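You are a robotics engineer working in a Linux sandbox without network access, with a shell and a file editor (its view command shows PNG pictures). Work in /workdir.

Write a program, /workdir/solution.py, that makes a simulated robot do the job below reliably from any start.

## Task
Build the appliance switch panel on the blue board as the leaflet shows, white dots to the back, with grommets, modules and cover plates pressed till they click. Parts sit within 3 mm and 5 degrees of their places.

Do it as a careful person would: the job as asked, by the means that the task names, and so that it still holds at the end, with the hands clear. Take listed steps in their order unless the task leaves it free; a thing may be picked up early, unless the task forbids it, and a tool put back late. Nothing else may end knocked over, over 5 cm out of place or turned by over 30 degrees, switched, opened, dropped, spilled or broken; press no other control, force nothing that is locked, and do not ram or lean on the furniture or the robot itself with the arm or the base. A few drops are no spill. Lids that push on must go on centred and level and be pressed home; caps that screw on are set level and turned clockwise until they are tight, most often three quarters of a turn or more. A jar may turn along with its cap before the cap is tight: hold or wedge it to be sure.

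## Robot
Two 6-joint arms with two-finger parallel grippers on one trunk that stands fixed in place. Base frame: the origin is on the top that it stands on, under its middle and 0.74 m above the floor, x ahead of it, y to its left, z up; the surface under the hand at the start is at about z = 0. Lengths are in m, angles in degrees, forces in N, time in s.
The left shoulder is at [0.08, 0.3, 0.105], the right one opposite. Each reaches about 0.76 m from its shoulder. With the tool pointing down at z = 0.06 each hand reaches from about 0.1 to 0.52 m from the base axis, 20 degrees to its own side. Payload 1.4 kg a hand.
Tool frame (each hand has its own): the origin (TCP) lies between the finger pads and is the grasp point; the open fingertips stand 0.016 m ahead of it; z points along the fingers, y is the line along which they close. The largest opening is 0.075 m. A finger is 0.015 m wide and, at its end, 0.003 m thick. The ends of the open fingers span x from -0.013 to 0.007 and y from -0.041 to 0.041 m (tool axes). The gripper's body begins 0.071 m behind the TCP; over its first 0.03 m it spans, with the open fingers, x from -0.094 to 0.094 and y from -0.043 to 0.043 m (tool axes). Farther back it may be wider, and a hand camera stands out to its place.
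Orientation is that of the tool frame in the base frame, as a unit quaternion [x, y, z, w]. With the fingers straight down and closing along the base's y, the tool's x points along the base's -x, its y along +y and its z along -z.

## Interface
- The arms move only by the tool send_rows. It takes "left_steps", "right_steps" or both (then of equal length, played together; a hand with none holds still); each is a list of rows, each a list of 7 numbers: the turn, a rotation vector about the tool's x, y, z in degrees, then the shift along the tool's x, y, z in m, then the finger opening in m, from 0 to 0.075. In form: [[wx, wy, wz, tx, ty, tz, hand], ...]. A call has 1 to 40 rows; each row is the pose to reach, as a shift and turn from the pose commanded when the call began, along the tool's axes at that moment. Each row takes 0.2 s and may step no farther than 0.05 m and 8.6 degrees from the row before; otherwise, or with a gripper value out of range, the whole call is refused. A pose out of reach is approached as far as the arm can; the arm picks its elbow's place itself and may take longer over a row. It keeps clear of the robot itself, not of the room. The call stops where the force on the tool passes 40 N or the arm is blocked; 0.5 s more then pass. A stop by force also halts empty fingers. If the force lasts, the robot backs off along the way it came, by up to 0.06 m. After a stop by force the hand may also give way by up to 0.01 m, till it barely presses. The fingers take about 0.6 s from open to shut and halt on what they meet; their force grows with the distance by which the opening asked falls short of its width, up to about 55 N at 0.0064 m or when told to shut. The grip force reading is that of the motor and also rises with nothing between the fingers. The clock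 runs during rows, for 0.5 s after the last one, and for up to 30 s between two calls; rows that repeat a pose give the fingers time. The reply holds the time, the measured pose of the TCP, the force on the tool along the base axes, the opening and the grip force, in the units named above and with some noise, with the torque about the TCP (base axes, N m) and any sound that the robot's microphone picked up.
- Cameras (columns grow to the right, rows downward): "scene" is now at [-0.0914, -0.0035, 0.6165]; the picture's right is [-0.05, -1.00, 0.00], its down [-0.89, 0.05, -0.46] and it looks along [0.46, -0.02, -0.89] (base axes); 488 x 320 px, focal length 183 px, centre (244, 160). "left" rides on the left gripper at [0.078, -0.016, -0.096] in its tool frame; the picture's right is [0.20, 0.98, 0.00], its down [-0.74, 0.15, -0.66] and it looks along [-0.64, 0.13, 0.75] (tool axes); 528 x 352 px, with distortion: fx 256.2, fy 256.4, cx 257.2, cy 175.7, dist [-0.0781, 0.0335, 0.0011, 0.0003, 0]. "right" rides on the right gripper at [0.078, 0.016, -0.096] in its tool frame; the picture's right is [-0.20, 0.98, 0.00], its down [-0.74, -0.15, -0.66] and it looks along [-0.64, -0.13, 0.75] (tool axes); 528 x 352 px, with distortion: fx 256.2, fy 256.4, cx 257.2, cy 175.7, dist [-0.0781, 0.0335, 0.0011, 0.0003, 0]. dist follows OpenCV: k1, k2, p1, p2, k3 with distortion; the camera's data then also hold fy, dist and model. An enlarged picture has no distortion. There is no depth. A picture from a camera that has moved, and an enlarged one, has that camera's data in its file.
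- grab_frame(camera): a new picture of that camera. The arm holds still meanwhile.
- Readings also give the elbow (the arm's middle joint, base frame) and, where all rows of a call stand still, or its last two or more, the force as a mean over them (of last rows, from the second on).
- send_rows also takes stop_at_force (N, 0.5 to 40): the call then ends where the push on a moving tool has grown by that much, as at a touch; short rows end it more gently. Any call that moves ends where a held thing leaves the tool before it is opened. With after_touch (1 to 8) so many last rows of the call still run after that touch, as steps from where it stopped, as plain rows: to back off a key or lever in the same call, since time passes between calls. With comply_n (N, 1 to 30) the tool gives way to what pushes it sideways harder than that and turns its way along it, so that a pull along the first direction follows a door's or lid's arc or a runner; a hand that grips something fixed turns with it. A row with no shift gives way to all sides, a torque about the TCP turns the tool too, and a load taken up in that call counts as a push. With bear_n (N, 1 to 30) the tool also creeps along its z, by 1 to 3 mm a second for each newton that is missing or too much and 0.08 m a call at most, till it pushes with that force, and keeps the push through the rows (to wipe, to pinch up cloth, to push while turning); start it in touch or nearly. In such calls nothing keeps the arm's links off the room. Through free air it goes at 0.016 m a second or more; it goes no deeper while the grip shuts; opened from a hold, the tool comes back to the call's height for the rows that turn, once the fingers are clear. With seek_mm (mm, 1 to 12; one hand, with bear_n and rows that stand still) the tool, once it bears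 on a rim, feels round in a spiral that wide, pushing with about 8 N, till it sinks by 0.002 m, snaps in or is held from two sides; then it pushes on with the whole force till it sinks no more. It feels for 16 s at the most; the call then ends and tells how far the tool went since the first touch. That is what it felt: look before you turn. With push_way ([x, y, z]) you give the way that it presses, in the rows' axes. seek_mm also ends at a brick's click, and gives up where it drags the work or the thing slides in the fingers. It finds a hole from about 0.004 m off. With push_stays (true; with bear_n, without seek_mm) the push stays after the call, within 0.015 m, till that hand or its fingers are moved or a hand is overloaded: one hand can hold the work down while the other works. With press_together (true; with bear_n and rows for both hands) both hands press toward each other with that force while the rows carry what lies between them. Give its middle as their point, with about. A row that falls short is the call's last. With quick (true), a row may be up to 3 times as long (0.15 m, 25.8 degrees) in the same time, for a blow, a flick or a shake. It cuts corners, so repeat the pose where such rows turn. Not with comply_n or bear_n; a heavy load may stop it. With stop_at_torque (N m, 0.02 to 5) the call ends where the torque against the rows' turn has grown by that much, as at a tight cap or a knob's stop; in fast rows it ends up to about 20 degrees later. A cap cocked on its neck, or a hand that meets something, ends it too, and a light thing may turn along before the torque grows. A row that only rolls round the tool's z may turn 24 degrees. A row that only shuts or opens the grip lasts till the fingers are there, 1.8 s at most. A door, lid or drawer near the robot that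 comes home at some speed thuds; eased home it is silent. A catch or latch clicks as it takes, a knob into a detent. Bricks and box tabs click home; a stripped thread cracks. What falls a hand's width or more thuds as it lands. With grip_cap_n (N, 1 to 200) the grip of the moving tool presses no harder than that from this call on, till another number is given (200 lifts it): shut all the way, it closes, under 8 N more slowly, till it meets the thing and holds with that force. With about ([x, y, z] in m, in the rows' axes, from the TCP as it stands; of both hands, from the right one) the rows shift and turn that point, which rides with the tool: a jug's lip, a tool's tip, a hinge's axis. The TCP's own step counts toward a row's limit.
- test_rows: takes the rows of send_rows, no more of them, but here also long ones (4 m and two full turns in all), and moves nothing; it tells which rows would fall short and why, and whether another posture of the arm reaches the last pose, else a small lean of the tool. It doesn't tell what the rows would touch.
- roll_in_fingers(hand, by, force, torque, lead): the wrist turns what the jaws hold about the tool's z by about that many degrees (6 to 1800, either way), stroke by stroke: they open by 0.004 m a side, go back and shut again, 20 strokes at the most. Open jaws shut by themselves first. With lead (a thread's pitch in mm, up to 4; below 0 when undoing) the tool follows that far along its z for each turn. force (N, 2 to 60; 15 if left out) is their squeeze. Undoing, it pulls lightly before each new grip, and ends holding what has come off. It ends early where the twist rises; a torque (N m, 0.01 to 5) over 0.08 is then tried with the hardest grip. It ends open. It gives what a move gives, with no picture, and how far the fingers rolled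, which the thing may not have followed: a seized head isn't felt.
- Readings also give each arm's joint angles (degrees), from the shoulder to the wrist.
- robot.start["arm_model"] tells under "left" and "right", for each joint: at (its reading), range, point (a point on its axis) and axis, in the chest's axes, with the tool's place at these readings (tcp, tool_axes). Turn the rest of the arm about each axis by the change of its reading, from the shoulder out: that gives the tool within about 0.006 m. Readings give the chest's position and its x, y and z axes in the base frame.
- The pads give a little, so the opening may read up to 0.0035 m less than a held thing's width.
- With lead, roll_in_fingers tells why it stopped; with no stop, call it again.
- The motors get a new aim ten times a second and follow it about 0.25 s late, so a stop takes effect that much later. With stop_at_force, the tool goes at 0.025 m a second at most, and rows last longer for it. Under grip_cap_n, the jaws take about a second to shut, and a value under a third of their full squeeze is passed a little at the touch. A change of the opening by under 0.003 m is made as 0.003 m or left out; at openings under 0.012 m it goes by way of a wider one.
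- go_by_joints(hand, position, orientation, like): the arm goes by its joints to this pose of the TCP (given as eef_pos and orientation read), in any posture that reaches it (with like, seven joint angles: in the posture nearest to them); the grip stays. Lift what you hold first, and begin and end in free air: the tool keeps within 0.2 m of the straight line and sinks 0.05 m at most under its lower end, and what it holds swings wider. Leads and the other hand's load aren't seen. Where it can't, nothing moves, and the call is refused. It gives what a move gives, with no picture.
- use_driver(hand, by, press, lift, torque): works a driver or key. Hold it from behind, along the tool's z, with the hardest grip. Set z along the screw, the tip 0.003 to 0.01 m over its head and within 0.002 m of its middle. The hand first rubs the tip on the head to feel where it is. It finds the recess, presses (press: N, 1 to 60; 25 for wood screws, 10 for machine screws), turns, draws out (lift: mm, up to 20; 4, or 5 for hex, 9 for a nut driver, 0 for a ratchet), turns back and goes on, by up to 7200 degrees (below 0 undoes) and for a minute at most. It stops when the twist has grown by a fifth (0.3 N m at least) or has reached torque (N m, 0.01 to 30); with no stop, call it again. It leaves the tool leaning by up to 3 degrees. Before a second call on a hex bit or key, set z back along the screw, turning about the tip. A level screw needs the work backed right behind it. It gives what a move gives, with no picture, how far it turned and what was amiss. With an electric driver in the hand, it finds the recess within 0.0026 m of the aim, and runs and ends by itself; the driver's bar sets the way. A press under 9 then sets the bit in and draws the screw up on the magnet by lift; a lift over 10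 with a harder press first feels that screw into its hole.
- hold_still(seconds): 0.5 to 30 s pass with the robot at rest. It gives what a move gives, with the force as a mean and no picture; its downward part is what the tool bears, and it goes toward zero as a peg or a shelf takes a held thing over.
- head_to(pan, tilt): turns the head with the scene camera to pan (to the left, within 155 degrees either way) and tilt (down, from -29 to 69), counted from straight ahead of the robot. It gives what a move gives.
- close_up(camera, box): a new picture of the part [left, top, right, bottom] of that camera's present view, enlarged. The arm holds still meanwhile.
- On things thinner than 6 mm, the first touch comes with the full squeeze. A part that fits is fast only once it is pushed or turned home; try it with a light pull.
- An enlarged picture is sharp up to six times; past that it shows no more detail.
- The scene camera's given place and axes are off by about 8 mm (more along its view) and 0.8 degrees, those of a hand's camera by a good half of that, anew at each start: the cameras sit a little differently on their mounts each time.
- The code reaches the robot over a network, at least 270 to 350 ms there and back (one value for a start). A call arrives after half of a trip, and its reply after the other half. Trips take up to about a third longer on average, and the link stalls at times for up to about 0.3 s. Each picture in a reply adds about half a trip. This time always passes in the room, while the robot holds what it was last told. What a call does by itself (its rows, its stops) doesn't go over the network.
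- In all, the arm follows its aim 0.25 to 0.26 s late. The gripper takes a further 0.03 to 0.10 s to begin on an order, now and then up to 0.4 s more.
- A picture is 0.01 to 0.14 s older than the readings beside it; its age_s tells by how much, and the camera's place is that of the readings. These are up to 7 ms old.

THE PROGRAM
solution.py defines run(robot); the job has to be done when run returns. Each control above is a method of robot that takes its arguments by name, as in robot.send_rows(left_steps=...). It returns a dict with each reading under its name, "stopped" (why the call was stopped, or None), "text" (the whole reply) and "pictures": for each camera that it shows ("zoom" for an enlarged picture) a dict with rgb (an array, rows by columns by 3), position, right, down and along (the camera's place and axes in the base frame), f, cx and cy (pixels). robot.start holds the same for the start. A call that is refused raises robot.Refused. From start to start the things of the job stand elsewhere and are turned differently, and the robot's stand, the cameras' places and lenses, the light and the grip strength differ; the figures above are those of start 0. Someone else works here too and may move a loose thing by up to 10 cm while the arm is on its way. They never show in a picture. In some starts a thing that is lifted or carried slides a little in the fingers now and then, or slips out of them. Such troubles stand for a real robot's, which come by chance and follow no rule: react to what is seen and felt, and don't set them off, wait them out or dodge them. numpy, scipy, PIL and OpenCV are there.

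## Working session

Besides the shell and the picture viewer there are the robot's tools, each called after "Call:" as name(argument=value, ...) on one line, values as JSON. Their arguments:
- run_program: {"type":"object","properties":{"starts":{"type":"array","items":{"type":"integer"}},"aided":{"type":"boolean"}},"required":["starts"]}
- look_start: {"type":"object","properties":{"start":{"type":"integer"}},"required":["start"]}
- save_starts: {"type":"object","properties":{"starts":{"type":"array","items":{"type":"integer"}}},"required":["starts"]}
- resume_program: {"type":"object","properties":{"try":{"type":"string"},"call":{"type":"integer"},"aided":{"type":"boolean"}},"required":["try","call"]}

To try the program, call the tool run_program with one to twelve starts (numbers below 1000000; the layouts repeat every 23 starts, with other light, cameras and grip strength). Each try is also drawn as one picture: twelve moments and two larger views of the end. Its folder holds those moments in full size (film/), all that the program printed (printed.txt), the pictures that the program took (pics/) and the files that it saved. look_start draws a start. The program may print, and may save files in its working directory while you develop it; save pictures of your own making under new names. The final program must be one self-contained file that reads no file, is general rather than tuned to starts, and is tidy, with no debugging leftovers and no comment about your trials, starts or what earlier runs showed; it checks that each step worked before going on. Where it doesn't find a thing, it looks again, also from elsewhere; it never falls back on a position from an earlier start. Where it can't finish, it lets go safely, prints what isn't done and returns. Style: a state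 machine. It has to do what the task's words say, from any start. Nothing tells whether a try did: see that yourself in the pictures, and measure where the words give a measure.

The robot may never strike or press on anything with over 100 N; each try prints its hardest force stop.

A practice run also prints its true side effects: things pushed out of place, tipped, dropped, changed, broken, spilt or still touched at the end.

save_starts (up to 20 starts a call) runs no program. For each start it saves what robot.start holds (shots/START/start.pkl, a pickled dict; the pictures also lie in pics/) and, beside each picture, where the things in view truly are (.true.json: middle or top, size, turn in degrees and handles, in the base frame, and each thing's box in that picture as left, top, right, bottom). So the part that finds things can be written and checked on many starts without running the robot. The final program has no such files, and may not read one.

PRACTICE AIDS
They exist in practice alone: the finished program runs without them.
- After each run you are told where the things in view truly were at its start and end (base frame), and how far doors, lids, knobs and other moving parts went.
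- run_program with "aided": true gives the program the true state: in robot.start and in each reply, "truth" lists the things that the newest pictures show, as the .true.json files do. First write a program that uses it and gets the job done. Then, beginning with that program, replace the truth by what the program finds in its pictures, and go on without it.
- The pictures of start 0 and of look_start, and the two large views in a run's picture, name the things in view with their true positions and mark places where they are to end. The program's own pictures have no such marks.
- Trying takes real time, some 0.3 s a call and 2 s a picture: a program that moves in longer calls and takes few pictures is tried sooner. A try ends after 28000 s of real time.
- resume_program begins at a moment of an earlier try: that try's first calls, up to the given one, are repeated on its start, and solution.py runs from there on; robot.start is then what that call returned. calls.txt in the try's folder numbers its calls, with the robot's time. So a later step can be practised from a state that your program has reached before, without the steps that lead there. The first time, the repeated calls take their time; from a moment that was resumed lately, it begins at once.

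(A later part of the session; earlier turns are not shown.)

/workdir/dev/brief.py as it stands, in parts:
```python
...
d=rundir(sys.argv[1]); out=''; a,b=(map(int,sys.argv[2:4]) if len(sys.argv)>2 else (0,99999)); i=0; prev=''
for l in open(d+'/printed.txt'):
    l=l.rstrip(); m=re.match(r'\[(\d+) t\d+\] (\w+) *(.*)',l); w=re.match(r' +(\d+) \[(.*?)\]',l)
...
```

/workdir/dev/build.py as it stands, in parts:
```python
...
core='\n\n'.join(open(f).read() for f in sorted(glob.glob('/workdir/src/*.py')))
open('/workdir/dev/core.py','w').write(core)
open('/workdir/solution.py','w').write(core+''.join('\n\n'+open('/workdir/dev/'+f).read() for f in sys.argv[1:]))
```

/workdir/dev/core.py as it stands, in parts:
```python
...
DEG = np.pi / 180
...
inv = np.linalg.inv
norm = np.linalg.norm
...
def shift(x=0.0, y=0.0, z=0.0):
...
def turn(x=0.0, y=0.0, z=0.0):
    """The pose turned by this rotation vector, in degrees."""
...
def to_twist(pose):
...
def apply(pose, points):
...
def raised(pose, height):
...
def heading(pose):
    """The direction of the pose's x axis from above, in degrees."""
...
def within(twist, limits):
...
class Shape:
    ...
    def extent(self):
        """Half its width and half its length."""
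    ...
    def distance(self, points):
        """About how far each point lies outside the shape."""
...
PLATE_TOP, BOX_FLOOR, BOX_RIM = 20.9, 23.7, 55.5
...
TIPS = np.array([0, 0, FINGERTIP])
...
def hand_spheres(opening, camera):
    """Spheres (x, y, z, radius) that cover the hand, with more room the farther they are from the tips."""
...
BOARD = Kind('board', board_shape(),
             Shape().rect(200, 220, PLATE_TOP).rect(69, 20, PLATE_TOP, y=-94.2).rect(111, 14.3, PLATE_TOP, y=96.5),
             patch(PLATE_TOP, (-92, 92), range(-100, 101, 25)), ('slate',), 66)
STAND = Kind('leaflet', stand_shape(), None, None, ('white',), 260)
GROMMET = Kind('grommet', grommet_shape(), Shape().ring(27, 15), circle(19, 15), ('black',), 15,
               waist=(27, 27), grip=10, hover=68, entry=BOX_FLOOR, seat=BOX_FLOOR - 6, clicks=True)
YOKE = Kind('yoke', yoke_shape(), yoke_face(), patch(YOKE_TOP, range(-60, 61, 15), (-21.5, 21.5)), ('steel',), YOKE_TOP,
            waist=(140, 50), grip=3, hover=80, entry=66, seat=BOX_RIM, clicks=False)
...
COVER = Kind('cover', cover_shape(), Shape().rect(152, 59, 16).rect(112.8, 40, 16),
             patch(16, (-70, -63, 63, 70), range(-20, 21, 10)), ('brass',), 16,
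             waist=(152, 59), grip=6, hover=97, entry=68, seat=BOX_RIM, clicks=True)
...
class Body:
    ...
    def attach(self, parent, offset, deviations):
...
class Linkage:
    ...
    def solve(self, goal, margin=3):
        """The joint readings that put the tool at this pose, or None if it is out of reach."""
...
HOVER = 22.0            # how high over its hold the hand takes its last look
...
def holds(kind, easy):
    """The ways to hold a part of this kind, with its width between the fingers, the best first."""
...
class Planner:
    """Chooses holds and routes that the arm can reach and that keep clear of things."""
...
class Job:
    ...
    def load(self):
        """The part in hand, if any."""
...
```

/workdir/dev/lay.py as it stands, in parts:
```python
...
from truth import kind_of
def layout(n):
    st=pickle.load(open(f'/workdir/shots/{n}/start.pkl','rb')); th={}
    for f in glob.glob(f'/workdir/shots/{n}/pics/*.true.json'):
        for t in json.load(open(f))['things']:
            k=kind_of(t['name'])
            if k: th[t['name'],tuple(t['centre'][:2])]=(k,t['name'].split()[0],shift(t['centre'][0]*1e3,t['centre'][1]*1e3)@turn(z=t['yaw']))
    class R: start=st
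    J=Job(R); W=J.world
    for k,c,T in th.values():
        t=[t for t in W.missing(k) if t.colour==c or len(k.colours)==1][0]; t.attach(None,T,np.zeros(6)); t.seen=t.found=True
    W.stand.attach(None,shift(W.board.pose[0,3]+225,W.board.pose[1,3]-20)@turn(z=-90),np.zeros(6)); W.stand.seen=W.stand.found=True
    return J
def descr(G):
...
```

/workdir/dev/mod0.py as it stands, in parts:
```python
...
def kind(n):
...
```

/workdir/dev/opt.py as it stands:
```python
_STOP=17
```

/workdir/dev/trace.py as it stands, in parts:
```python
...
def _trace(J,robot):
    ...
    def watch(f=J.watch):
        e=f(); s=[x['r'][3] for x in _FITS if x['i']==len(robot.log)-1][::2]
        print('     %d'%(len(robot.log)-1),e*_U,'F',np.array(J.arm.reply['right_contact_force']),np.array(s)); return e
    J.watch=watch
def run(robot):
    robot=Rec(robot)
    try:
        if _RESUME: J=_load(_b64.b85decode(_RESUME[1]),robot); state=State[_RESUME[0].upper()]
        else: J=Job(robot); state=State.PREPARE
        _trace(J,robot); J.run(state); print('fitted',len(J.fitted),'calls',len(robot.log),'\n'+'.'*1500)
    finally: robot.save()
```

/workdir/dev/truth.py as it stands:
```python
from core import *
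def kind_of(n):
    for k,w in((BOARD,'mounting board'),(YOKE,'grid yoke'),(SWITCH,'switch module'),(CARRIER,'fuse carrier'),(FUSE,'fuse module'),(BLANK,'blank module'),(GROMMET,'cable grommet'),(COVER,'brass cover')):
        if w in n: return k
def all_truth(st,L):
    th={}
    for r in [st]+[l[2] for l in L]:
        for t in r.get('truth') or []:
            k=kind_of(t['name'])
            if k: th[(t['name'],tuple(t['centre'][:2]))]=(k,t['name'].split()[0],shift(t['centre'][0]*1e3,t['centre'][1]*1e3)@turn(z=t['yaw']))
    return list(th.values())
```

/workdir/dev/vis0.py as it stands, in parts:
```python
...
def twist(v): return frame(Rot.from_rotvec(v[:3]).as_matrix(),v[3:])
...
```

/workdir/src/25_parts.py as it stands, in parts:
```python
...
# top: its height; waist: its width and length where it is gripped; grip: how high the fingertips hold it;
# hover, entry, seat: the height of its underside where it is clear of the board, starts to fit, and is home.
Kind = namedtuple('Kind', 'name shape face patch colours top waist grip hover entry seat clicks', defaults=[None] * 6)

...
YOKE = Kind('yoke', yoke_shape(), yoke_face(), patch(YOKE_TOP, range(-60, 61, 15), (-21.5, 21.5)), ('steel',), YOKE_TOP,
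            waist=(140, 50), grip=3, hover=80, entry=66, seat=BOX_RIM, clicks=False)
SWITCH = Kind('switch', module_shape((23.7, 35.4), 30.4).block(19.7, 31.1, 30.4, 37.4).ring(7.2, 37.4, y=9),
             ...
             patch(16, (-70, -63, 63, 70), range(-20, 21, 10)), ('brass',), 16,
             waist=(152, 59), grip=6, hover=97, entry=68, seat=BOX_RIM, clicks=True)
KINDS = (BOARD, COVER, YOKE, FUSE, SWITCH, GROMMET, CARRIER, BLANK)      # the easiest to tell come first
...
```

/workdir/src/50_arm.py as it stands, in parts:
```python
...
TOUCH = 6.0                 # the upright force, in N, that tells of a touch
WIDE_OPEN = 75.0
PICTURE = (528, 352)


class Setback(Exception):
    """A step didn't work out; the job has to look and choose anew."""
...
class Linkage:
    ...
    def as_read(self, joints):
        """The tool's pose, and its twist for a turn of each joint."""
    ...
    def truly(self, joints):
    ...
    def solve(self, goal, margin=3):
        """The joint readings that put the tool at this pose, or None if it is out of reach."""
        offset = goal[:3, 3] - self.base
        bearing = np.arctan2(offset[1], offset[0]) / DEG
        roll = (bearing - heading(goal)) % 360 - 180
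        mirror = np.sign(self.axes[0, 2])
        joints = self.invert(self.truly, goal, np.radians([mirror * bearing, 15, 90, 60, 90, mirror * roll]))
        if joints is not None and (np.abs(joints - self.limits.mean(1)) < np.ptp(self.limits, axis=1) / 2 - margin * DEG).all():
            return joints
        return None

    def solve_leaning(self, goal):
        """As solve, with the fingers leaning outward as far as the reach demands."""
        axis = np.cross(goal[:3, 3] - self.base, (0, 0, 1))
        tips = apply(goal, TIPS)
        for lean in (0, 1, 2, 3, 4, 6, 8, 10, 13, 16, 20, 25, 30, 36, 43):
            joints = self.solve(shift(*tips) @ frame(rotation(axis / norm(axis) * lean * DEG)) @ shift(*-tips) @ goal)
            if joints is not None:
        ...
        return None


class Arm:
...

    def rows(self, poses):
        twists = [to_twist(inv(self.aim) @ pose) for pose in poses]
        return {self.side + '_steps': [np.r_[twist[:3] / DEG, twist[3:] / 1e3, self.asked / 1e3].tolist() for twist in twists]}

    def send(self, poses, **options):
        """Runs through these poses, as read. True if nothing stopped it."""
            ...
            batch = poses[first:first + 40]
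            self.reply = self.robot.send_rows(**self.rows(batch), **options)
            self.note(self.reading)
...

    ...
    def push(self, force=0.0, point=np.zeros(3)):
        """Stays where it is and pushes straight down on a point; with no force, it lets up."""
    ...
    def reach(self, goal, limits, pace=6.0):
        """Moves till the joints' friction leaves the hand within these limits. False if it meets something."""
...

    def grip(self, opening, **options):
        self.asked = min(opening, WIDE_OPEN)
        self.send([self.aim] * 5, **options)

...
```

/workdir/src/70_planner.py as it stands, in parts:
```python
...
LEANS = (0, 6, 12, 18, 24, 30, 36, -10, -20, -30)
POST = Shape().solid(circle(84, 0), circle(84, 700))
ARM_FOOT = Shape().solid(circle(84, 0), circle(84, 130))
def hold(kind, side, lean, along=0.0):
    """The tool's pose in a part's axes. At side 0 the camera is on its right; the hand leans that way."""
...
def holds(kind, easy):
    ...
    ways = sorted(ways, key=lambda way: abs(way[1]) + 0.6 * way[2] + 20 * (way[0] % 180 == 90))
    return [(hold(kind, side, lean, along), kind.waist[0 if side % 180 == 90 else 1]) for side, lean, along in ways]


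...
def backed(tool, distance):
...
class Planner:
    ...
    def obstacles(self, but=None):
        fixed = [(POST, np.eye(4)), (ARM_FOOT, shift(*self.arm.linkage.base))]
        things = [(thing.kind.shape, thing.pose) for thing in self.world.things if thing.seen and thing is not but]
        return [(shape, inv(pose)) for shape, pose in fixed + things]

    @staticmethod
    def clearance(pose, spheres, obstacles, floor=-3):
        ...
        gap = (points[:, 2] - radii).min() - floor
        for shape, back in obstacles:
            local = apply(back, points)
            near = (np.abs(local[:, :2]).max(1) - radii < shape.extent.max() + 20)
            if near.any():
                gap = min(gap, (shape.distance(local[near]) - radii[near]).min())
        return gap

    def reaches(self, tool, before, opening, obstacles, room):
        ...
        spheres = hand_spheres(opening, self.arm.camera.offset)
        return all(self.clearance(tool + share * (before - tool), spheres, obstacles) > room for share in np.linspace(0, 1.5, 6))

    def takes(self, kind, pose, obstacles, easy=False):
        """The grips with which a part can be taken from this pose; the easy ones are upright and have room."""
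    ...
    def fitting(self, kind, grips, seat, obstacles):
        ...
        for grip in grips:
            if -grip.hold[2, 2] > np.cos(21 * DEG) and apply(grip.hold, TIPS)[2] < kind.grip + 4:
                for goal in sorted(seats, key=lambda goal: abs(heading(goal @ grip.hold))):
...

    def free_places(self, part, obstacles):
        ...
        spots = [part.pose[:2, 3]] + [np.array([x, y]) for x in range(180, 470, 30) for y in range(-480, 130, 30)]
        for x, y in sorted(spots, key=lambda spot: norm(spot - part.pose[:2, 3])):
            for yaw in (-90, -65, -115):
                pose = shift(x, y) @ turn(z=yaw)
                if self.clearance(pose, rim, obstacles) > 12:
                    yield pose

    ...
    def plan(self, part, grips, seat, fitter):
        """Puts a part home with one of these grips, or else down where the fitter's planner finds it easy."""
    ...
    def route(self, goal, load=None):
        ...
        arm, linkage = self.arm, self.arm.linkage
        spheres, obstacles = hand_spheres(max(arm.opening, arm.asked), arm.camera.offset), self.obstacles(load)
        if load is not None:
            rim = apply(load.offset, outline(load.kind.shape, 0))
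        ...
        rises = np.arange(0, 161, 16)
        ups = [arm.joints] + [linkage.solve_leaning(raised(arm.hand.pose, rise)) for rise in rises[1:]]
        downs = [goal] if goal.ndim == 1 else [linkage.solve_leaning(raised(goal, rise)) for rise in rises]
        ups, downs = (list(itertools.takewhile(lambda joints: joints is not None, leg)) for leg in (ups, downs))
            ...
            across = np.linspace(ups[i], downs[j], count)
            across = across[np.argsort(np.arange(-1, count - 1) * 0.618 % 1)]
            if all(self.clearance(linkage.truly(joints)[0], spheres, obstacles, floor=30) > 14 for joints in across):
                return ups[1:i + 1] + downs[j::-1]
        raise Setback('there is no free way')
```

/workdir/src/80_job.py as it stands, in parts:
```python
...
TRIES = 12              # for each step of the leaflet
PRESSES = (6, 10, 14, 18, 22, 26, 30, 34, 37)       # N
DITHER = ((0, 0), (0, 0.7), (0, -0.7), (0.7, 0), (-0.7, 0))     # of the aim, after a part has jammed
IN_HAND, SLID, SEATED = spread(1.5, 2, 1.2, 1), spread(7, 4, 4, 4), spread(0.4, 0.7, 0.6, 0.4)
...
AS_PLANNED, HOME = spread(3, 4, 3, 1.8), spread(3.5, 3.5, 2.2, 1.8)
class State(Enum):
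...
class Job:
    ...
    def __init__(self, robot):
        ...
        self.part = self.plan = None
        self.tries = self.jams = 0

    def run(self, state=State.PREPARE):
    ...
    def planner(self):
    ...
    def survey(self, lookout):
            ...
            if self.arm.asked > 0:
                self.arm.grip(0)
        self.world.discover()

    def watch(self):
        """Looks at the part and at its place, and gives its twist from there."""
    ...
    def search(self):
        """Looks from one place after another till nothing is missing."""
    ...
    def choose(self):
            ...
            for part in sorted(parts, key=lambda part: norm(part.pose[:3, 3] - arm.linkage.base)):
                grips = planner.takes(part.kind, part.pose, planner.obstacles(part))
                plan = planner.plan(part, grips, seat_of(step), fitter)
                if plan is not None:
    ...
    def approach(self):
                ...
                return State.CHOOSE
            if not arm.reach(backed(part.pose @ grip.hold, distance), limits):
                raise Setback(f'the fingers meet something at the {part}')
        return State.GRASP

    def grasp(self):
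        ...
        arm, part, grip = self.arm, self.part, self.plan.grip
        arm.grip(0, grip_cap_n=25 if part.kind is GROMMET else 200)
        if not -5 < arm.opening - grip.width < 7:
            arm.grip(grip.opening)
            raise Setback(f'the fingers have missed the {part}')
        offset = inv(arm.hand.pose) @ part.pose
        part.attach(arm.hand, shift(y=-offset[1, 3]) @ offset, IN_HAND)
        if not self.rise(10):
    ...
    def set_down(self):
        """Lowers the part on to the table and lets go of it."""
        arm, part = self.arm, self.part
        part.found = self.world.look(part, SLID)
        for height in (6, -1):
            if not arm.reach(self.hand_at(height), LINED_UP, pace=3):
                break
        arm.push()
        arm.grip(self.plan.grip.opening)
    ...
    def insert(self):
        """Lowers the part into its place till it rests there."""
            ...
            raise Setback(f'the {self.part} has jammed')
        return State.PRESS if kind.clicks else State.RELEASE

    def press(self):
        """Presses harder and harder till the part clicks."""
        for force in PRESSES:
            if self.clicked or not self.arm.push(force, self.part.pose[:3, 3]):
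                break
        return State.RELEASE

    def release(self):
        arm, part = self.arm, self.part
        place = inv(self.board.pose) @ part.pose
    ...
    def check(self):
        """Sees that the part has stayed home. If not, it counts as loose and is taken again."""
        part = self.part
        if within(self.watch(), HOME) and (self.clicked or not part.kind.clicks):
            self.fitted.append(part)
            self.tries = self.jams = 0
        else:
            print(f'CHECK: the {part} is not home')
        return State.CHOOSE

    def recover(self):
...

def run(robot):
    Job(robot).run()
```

```bash
cd /workdir && cp -r src src_v2 && python3 - <<'E'
import re
def sub(f,a,b,n=1):
    s=open('src/'+f).read(); assert s.count(a)>=1,(f,a); open('src/'+f,'w').write(s.replace(a,b) if n==0 else s.replace(a,b,n))
# ---- arm
sub('50_arm.py','''WIDE_OPEN = 75.0
''','''WIDE_OPEN = 75.0
CLOSE_IN = 215.0            # within this distance of its foot, the arm may meet itself
''')
sub('50_arm.py','''    def solve_leaning(self, goal):''','''    def outward(self, pose):
        """The level vector from the arm's foot to this pose."""
        return (pose[:3, 3] - self.base) * (1, 1, 0)

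    def lifted(self, pose, rise):
        """The pose raised; close in, it also draws away from the arm's foot."""
        way = self.outward(pose)
        away = np.clip(CLOSE_IN - norm(way), 0, np.interp(rise, (0, 32, 160), (0, 8, 136)))
        return shift(*way / norm(way) * away) @ raised(pose, rise)

    def solve_leaning(self, goal):''')
sub('50_arm.py','''    def rows(self, poses):
        twists = [to_twist(inv(self.aim) @ pose) for pose in poses]
        return {self.side + '_steps': [np.r_[twist[:3] / DEG, twist[3:] / 1e3, self.asked / 1e3].tolist() for twist in twists]}
''','''    def rows(self, poses, opening):
        twists = [to_twist(inv(self.aim) @ pose) for pose in poses]
        return {self.side + '_steps': [np.r_[twist[:3] / DEG, twist[3:] / 1e3, opening / 1e3].tolist() for twist in twists]}

    def allows(self, path, opening):
        """Whether the arm keeps clear of itself at all these joint readings."""
        poses = [self.linkage.as_read(joints)[0] for joints in path]
        if min(norm(self.linkage.outward(pose)) for pose in poses) > CLOSE_IN:
            return True
        way_there = [self.linkage.as_read(joints)[0] for joints in np.linspace(self.joints, path[0], 8)[1:-1]]
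        text = self.robot.test_rows(**self.rows(way_there + poses, opening))['text']
        last_short = re.search(r'fall short: row [\\d, ]*?(\\d+) \\(', text)
        return last_short is None or int(last_short[1]) <= len(way_there)
''')
sub('50_arm.py','self.robot.send_rows(**self.rows(batch), **options)','self.robot.send_rows(**self.rows(batch, self.asked))')
sub('50_arm.py','def send(self, poses, **options):','def send(self, poses):')
sub('50_arm.py','''    def grip(self, opening, **options):
        self.asked = min(opening, WIDE_OPEN)
        self.send([self.aim] * 5, **options)''','''    def grip(self, opening):
        self.asked = min(opening, WIDE_OPEN)
        self.send([self.aim] * 5)''')
sub('50_arm.py','''        axis = np.cross(goal[:3, 3] - self.base, (0, 0, 1))''','''        axis = np.cross(self.outward(goal), (0, 0, 1))''')
sub('50_arm.py','''        offset = goal[:3, 3] - self.base
        bearing = np.arctan2(offset[1], offset[0]) / DEG
''','''        x, y, _ = self.outward(goal)
        bearing = np.arctan2(y, x) / DEG
''')
# ---- planner
sub('70_planner.py','''        fixed = [(POST, np.eye(4)), (ARM_FOOT, shift(*self.arm.linkage.base))]
        things = [(thing.kind.shape, thing.pose) for thing in self.world.things if thing.seen and thing is not but]
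        return [(shape, inv(pose)) for shape, pose in fixed + things]
''','''        """For each thing in the way its shape, the inverse of its pose and the berth to give it."""
        fixed = [(POST, np.eye(4), 5), (ARM_FOOT, shift(*-self.arm.linkage.base), 0)]
        return fixed + [(thing.kind.shape, inv(thing.pose), 10 * (thing.kind is STAND))
                        for thing in self.world.things if thing.seen and thing is not but]
''')
sub('70_planner.py','''        for shape, back in obstacles:
            local = apply(back, points)
            near = (np.abs(local[:, :2]).max(1) - radii < shape.extent.max() + 20)
            if near.any():
                gap = min(gap, (shape.distance(local[near]) - radii[near]).min())''','''        for shape, back, berth in obstacles:
            local = apply(back, points)
            near = np.abs(local[:, :2]).max(1) - radii < shape.extent.max() + berth + 20
            if near.any():
                gap = min(gap, (shape.distance(local[near]) - radii[near]).min() - berth)''')
sub('70_planner.py','''        return all(self.clearance(tool + share * (before - tool), spheres, obstacles) > room for share in np.linspace(0, 1.5, 6))
''','''        way = (tool + share * (before - tool) for share in np.linspace(0, 1.5, 6))
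        return all(self.clearance(pose, spheres, obstacles) > room for pose in way) and self.spares_itself(tool, before, opening)

    def spares_itself(self, tool, before, opening):
        """Whether the arm can get down to these poses and up again, even if they turn out a little closer in."""
        linkage = self.arm.linkage
        way = linkage.outward(tool)
        if norm(way) > CLOSE_IN:
            return True
        tool, before = (shift(*-7 * way / norm(way)) @ pose for pose in (tool, before))
        poses = [linkage.lifted(before, rise) for rise in (96, 64, 32, 16, 0)] + [linkage.lifted(tool, rise) for rise in (0, 16, 32)]
        path = [linkage.solve_leaning(pose) for pose in poses]
        return all(joints is not None for joints in path) and self.arm.allows(path, opening)
''')
sub('70_planner.py','''        for x, y in sorted(spots, key=lambda spot: norm(spot - part.pose[:2, 3])):
            for yaw in (-90, -65, -115):
                pose = shift(x, y) @ turn(z=yaw)
                if self.clearance(pose, rim, obstacles) > 12:''','''        for x, y in sorted(spots, key=lambda spot: norm(spot - part.pose[:2, 3])):
            for yaw in (-90, -65, -115):
                pose = shift(x, y) @ turn(z=yaw)
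                if norm(self.arm.linkage.outward(pose)) > CLOSE_IN and self.clearance(pose, rim, obstacles) > 12:''')
sub('70_planner.py','''        spheres, obstacles = hand_spheres(max(arm.opening, arm.asked), arm.camera.offset), self.obstacles(load)
''','''        opening = max(arm.opening, arm.asked)
        spheres, obstacles = hand_spheres(opening, arm.camera.offset), self.obstacles(load)
''')
sub('70_planner.py','''linkage.solve_leaning(raised(arm.hand.pose, rise))''','''linkage.solve_leaning(linkage.lifted(arm.hand.pose, rise))''')
sub('70_planner.py','''linkage.solve_leaning(raised(goal, rise))''','''linkage.solve_leaning(linkage.lifted(goal, rise))''')
sub('70_planner.py','''            across = across[np.argsort(np.arange(-1, count - 1) * 0.618 % 1)]
            if all(self.clearance(linkage.truly(joints)[0], spheres, obstacles, floor=30) > 14 for joints in across):
                return ups[1:i + 1] + downs[j::-1]''','''            scattered = across[np.argsort(np.arange(-1, count - 1) * 0.618 % 1)]
            if all(self.clearance(linkage.truly(joints)[0], spheres, obstacles, floor=30) > 14 for joints in scattered):
                if arm.allows(across[::count // 30 + 1], opening + 10):
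                    return ups[1:i + 1] + downs[j::-1]''')
# ---- job
sub('80_job.py','''        arm.grip(0, grip_cap_n=25 if part.kind is GROMMET else 200)
''','''        arm.grip(0)
''')
sub('80_job.py','''                grips = planner.takes(part.kind, part.pose, planner.obstacles(part))
''','''                grips = itertools.islice(planner.takes(part.kind, part.pose, planner.obstacles(part)), self.misses % 4, None)
''')
sub('80_job.py','''self.tries = self.jams = 0''','''self.tries = self.misses = self.jams = 0''',0)
sub('80_job.py','''            if not arm.reach(backed(part.pose @ grip.hold, distance), limits):
''','''            if not arm.reach(backed(part.pose @ grip.hold, distance), limits):
                self.misses += 1
''')
sub('80_job.py','''            arm.grip(grip.opening)
            raise Setback(f'the fingers have missed the {part}')
''','''            arm.grip(grip.opening)
            self.misses += 1
            raise Setback(f'the fingers have missed the {part}')
''')
sub('80_job.py','''        for force in PRESSES:
            if self.clicked or not self.arm.push(force, self.part.pose[:3, 3]):
                break
        return State.RELEASE
''','''        point = self.part.pose[:3, 3]
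        for force in PRESSES:
            if self.clicked or not self.arm.push(force, point):
                break
        self.arm.push()
        if not self.clicked:
            self.jams += 1
            raise Setback(f'the {self.part} does not click')
        return State.RELEASE
''')
sub('80_job.py','''        arm, part = self.arm, self.part
        place = inv(self.board.pose) @ part.pose
        arm.push()
        arm.grip(max(arm.opening + 1, self.plan.grip.width) + 4)
        part.attach(self.board, place, 2 * SEATED)
''','''        """Lets go of the part in its place and draws the fingers off it."""
        arm, part = self.arm, self.part
        arm.push()
        arm.grip(max(arm.opening + 1, self.plan.grip.width) + 4)
        part.attach(self.board, inv(self.board.pose) @ self.target, SEATED)
''')
sub('80_job.py','''        """Sees that the part has stayed home. If not, it counts as loose and is taken again."""
        part = self.part
        if within(self.watch(), HOME) and (self.clicked or not part.kind.clicks):
            self.fitted.append(part)
            self.tries = self.misses = self.jams = 0
        else:
            print(f'CHECK: the {part} is not home')
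        return State.CHOOSE
''','''        """A part is home if it has clicked or is seen there. If not, it counts as loose and is taken again."""
        part = self.part
        if part.kind.clicks and self.clicked or within(self.watch(), HOME):
            self.fitted.append(part)
            self.tries = self.misses = self.jams = 0
        else:
            print(f'CHECK: the {part} is not home')
        return State.CHOOSE
''')
sub('80_job.py','PRESSES = (6, 10, 14, 18, 22, 26, 30, 34, 37)       # N','PRESSES = (6, 10, 14, 18, 22, 26, 30, 34, 37, 42, 48)       # N')
s=open('dev/trace.py').read()
s=s.replace("def run(robot):\n    robot=Rec(robot)\n","_print=print\ndef print(*a):\n    with open('trace.txt','a') as f: _print(*a,file=f)\ndef run(robot):\n    robot=Rec(robot)\n")
s=s.replace("print('fitted',len(J.fitted),'calls',len(robot.log),'\\n'+'.'*1500)","_print('fitted',len(J.fitted),'calls',len(robot.log))")
s=s.replace("J.arm.reply['right_contact_force'])\n                print","J.arm.reply['right_contact_force'])\n                print")
open('dev/trace.py','w').write(s)
s=open('dev/brief.py').read().replace("'/printed.txt'","'/trace.txt'"); open('dev/brief.py','w').write(s)
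E
grep -n "release" dev/trace.py
```

```text
13:                if n=='release': x='F %s'%J.arm.reply['right_contact_force']
```

```bash
cd /workdir && cat > dev/ed.py <<'E'
def sub(f,a,b,n=1):
    p='/workdir/'+(f if '/' in f else 'src/'+f); s=open(p).read(); assert s.count(a)>=1,(f,a); assert n==0 or s.count(a)==1,('many',f,a); open(p,'w').write(s.replace(a,b))
E
python3 - <<'E'
import sys; sys.path.insert(0,'/workdir/dev')
from ed import sub
sub('80_job.py','''        return State.PRESS if kind.clicks else State.RELEASE
''','''        return State.PRESS
''')
sub('80_job.py','''        """Presses harder and harder till the part clicks."""
        point = self.part.pose[:3, 3]
        for force in PRESSES:
            if self.clicked or not self.arm.push(force, point):
                break
        self.arm.push()
        if not self.clicked:
''','''        """Presses the part home: lightly, or harder and harder if it has to click."""
        point, clicks = self.part.pose[:3, 3], self.part.kind.clicks
        for force in PRESSES if clicks else PRESSES[:1]:
            if self.clicked or not self.arm.push(force, point):
                break
        self.arm.push()
        if clicks and not self.clicked:
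''')
sub('80_job.py','''        arm, part = self.arm, self.part
        arm.push()
        arm.grip(max(''','''        arm, part = self.arm, self.part
        arm.grip(max(''')
sub('80_job.py','''        if part.kind.clicks and self.clicked or within(self.watch(), HOME):''','''        if self.clicked if part.kind.clicks else within(self.watch(), HOME):''')
sub('80_job.py','''"""A part is home if it has clicked or is seen there. If not, it counts as loose and is taken again."""''','''"""A part is home if its click has held, or else if it is seen there. If not, it is taken again."""''')
sub('dev/trace.py','''if n=='release': x='F %s'%J.arm.reply['right_contact_force']''','''if n=='release': x='F %s'%[round(max(l[2].get('right_contact_force',[0,0,0])[2] for l in robot.log[-3:]))]''')
sub('dev/lay.py','''    class R: start=st
''','''    class R:
        start=st
        def test_rows(**k): return dict(text='')
''')
sub('dev/lay.py','''shift(W.board.pose[0,3]+225,W.board.pose[1,3]-20)''','''shift(*STANDS.get(n,(W.board.pose[0,3]+225,W.board.pose[1,3]-20)))''')
sub('dev/lay.py','''def layout(n):''','''STANDS={13:(528,-262)}
def layout(n):''')
E
python3 dev/build.py rec.py opt.py trace.py; cd dev; python3 lay.py 13 5 1 9
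```

```text
13 3s gr:s120 l0 | yo:l6 | ca:l-10 | co:l12 | co:NONE[array([ 563.,   65., -103.])]
5 5s gr:s120 l0 | gr:s150 l0 | sw:s180 l0 | sw:s180 l0 | co:l12 | co:L(l-20 a50 188mm 5°) l6
1 7s fu:s180 l0 | ca:l-10 | ca:l-20 | co:l12 | co:L(l0 162mm 27°) l6
9 10s gr:s120 l0 | yo:l6 | sw:s180 l0 | fu:s180 l0 | co:l18 | co:L(l-30 178mm 2°) l6
```

```bash
cd /workdir/dev && cat > t11.py <<'E'
from lay import *
J=layout(13); W=J.world
part=max([t for t in W.things if t.kind is COVER],key=lambda t:t.pose[0,3])
print([ (str(t),np.r_[t.pose[:2,3],heading(t.pose)].round()) for t in W.things if t.kind in(COVER,YOKE,BOARD)])
for arm in (J.helper,J.fitter):
  P=Planner(arm,W); ob=P.obstacles(part)
  for G,w in holds(COVER,False):
    T=part.pose@G; q=arm.linkage.solve(T,margin=4); q0=arm.linkage.solve(T,margin=-20); qb=arm.linkage.solve(backed(T,HOVER),margin=4)
    if q0 is not None: print(arm.side,descr(G),np.degrees(q0).round(),q is not None,qb is not None,round(P.clearance(T,hand_spheres(w+4,arm.camera.offset),ob),1))
E
python3 t11.py; python3 - <<'E'
import json,glob,numpy as np
for n in range(20):
    th={}
    for f in glob.glob(f'/workdir/shots/{n}/pics/*.true.json'):
        for t in json.load(open(f))['things']:
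            th[t['name'],tuple(t['centre'][:2])]=t
    print(n,[(round(t['centre'][0]*1e3),round(t['centre'][1]*1e3),round(t['yaw'])) for t in th.values() if 'brass' in t['name']], {t['name'] for t in th.values() if not any(w in t['name'] for w in ('module','carrier','yoke','grommet','brass','board'))})
E
```

```text
[('slate board', array([ 317., -135.,  -90.])), ('steel yoke', array([209., 100., -98.])), ('steel yoke', array([310., 103., -89.])), ('brass cover', array([388.,  74., -94.])), ('brass cover', array([ 563.,   65., -103.]))]
right s180 l-30 a0 [ 27.  62.  45.  53.  67. 134.] False False -35.1
right s180 l-20 a25 [ 27.  67.  30.  70.  75. 132.] False False -37.3
right s180 l-30 a25 [ 25.  57.  55.  49.  67. 132.] False False -44.2
right s180 l-20 a50 [ 25.  59.  45.  63.  74. 129.] False False -43.0
right s180 l-30 a50 [ 22.  53.  63.  46.  66. 129.] False False -49.7
right s0 l36 a50 [ 27.  62.  38.  56.  63. -44.] True True -31.7
0 [(406, 78, -84), (496, 121, -90)] set()
1 [(406, 70, -85), (512, 117, -88)] set()
2 [(399, 81, -88), (494, 122, -97)] set()
3 [(398, 78, -86), (488, 93, -85)] set()
4 [(405, 100, -97), (490, 75, -90)] set()
5 [(396, 80, -81), (518, 82, -109)] set()
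6 [(392, 122, -95), (478, 117, -93)] set()
7 [(402, 61, -92), (484, 85, -87)] set()
8 [(396, 81, -90), (490, 75, -90)] set()
9 [(406, 100, -97), (537, 79, -92)] set()
10 [(395, 102, -85), (487, 56, -97)] set()
11 [(393, 82, -99), (487, 21, -88)] set()
12 [(403, 99, -100), (496, 3, -91)] set()
13 [(388, 74, -94), (563, 65, -103)] {'oak parquet block'}
14 [(414, 102, -90), (496, 80, -85)] set()
15 [(410, 62, -93), (490, 75, -90)] set()
16 [(399, 107, -91), (484, 123, -93)] set()
17 [(392, 160, -91), (487, 134, -91)] set()
18 [(397, 143, -86), (490, 112, -95)] set()
19 [(406, 13, -83), (496, -18, -86)] set()
```

```bash
cd /workdir && python3 - <<'E'
import sys; sys.path.insert(0,'/workdir/dev')
from ed import sub
sub('25_parts.py','''# hover, entry, seat: the height of its underside where it is clear of the board, starts to fit, and is home.
Kind = namedtuple('Kind', 'name shape face patch colours top waist grip hover entry seat clicks', defaults=[None] * 6)''','''# hover, entry, seat: the height of its underside where it is clear of the board, starts to fit, and is home;
# bar: the width of a frame's short sides.
Kind = namedtuple('Kind', 'name shape face patch colours top waist grip hover entry seat clicks bar', defaults=[None] * 7)''')
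sub('25_parts.py','''seat=BOX_RIM, clicks=False)''','''seat=BOX_RIM, clicks=False, bar=15.3)''')
sub('25_parts.py','''seat=BOX_RIM, clicks=True)''','''seat=BOX_RIM, clicks=True, bar=19.6)''')
sub('70_planner.py','''    return [(hold(kind, side, lean, along), kind.waist[0 if side % 180 == 90 else 1]) for side, lean, along in ways]
''','''    found = [(hold(kind, side, lean, along), kind.waist[0 if side % 180 == 90 else 1]) for side, lean, along in ways]
    if kind.bar and not easy:
        ways = itertools.product(LEANS, (90, 270), (-1, 1))
        found += [(hold(kind, side, lean, end * (kind.waist[0] - kind.bar) / 2), kind.bar) for lean, side, end in ways]
    return found
''')
sub('70_planner.py','''            if -grip.hold[2, 2] > np.cos(21 * DEG) and apply(grip.hold, TIPS)[2] < kind.grip + 4:''','''            if grip.width in kind.waist and -grip.hold[2, 2] > np.cos(21 * DEG) and apply(grip.hold, TIPS)[2] < kind.grip + 4:''')
E
python3 dev/build.py rec.py opt.py trace.py; cd dev; python3 lay.py 13 0 2 3 4 6 7 8 10 11 12 14 15 16 17 18 19
```

```text
13 5s gr:s120 l0 | yo:l6 | ca:l-10 | co:l12 | co:R(s270 l36 a66 203mm 13°) l6
0 5s yo:l6 | ca:l-10 | ca:l-10 | co:l18 | co:R(l36 a25 196mm 24°) l6
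2 5s yo:l6 | fu:l-10 | ca:s180 l-10 | ca:s180 l0 | co:l12 | co:R(l36 a25 194mm 18°) l6
3 8s yo:R(s270 l0 a-62 76mm 18°) l0 | sw:s270 l0 | sw:s180 l6 | co:l12 | co:R(l36 158mm 29°) l6
4 5s sw:s180 l0 | fu:l-10 | ca:s270 l0 | co:l18 | co:R(l36 160mm 24°) l6
6 11s sw:R(s180 l0 0mm 24°) l0 | ca:l-10 | co:l18 | co:R(s270 l24 a66 131mm 3°) l6
7 8s yo:l6 | fu:l-10 | ca:l-10 | ca:s270 l0 | co:l12 | co:R(l36 154mm 28°) l6
8 9s yo:l6 | ca:s270 l0 | co:l12 | co:R(l36 190mm 24°) l6
10 2s gr:s120 l0 | yo:l6 | sw:s180 l0 | ca:l-10 | ca:s180 l-20 | co:l18 | co:l18 a50
11 3s gr:s120 l0 | co:l12 | co:l18 a25
12 7s yo:l12 | ca:s270 l0 | co:l18 | co:R(s270 l12 a66 187mm 1°) l6
14 14s gr:s60 l0 | yo:l6 | sw:s180 l-10 | ca:R(l-20 127mm 25°) l0 | ca:s180 l0 | co:l18 | co:R(l36 166mm 29°) l6
15 11s yo:l6 | ca:s270 l-10 | ca:l-20 | co:l12 | co:R(l36 101mm 25°) s180 l0
16 13s yo:l6 | sw:s180 l-10 | ca:s270 l0 | co:l18 | co:R(l36 184mm 3°) l6
17 14s yo:l12 | sw:l6 | ca:s270 l0 | co:R(s270 l18 a66 100mm 1°) l6 | co:R(l36 a25 187mm 23°) l6
18 13s yo:l6 | sw:s180 l0 | ca:s270 l0 | ca:l-10 | co:R(s270 l12 a66 99mm 3°) l6 | co:R(s270 l24 a66 190mm 5°) l6
19 2s sw:s180 l0 | fu:s180 l0 | ca:s180 l0 | co:l6 | co:l18
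```

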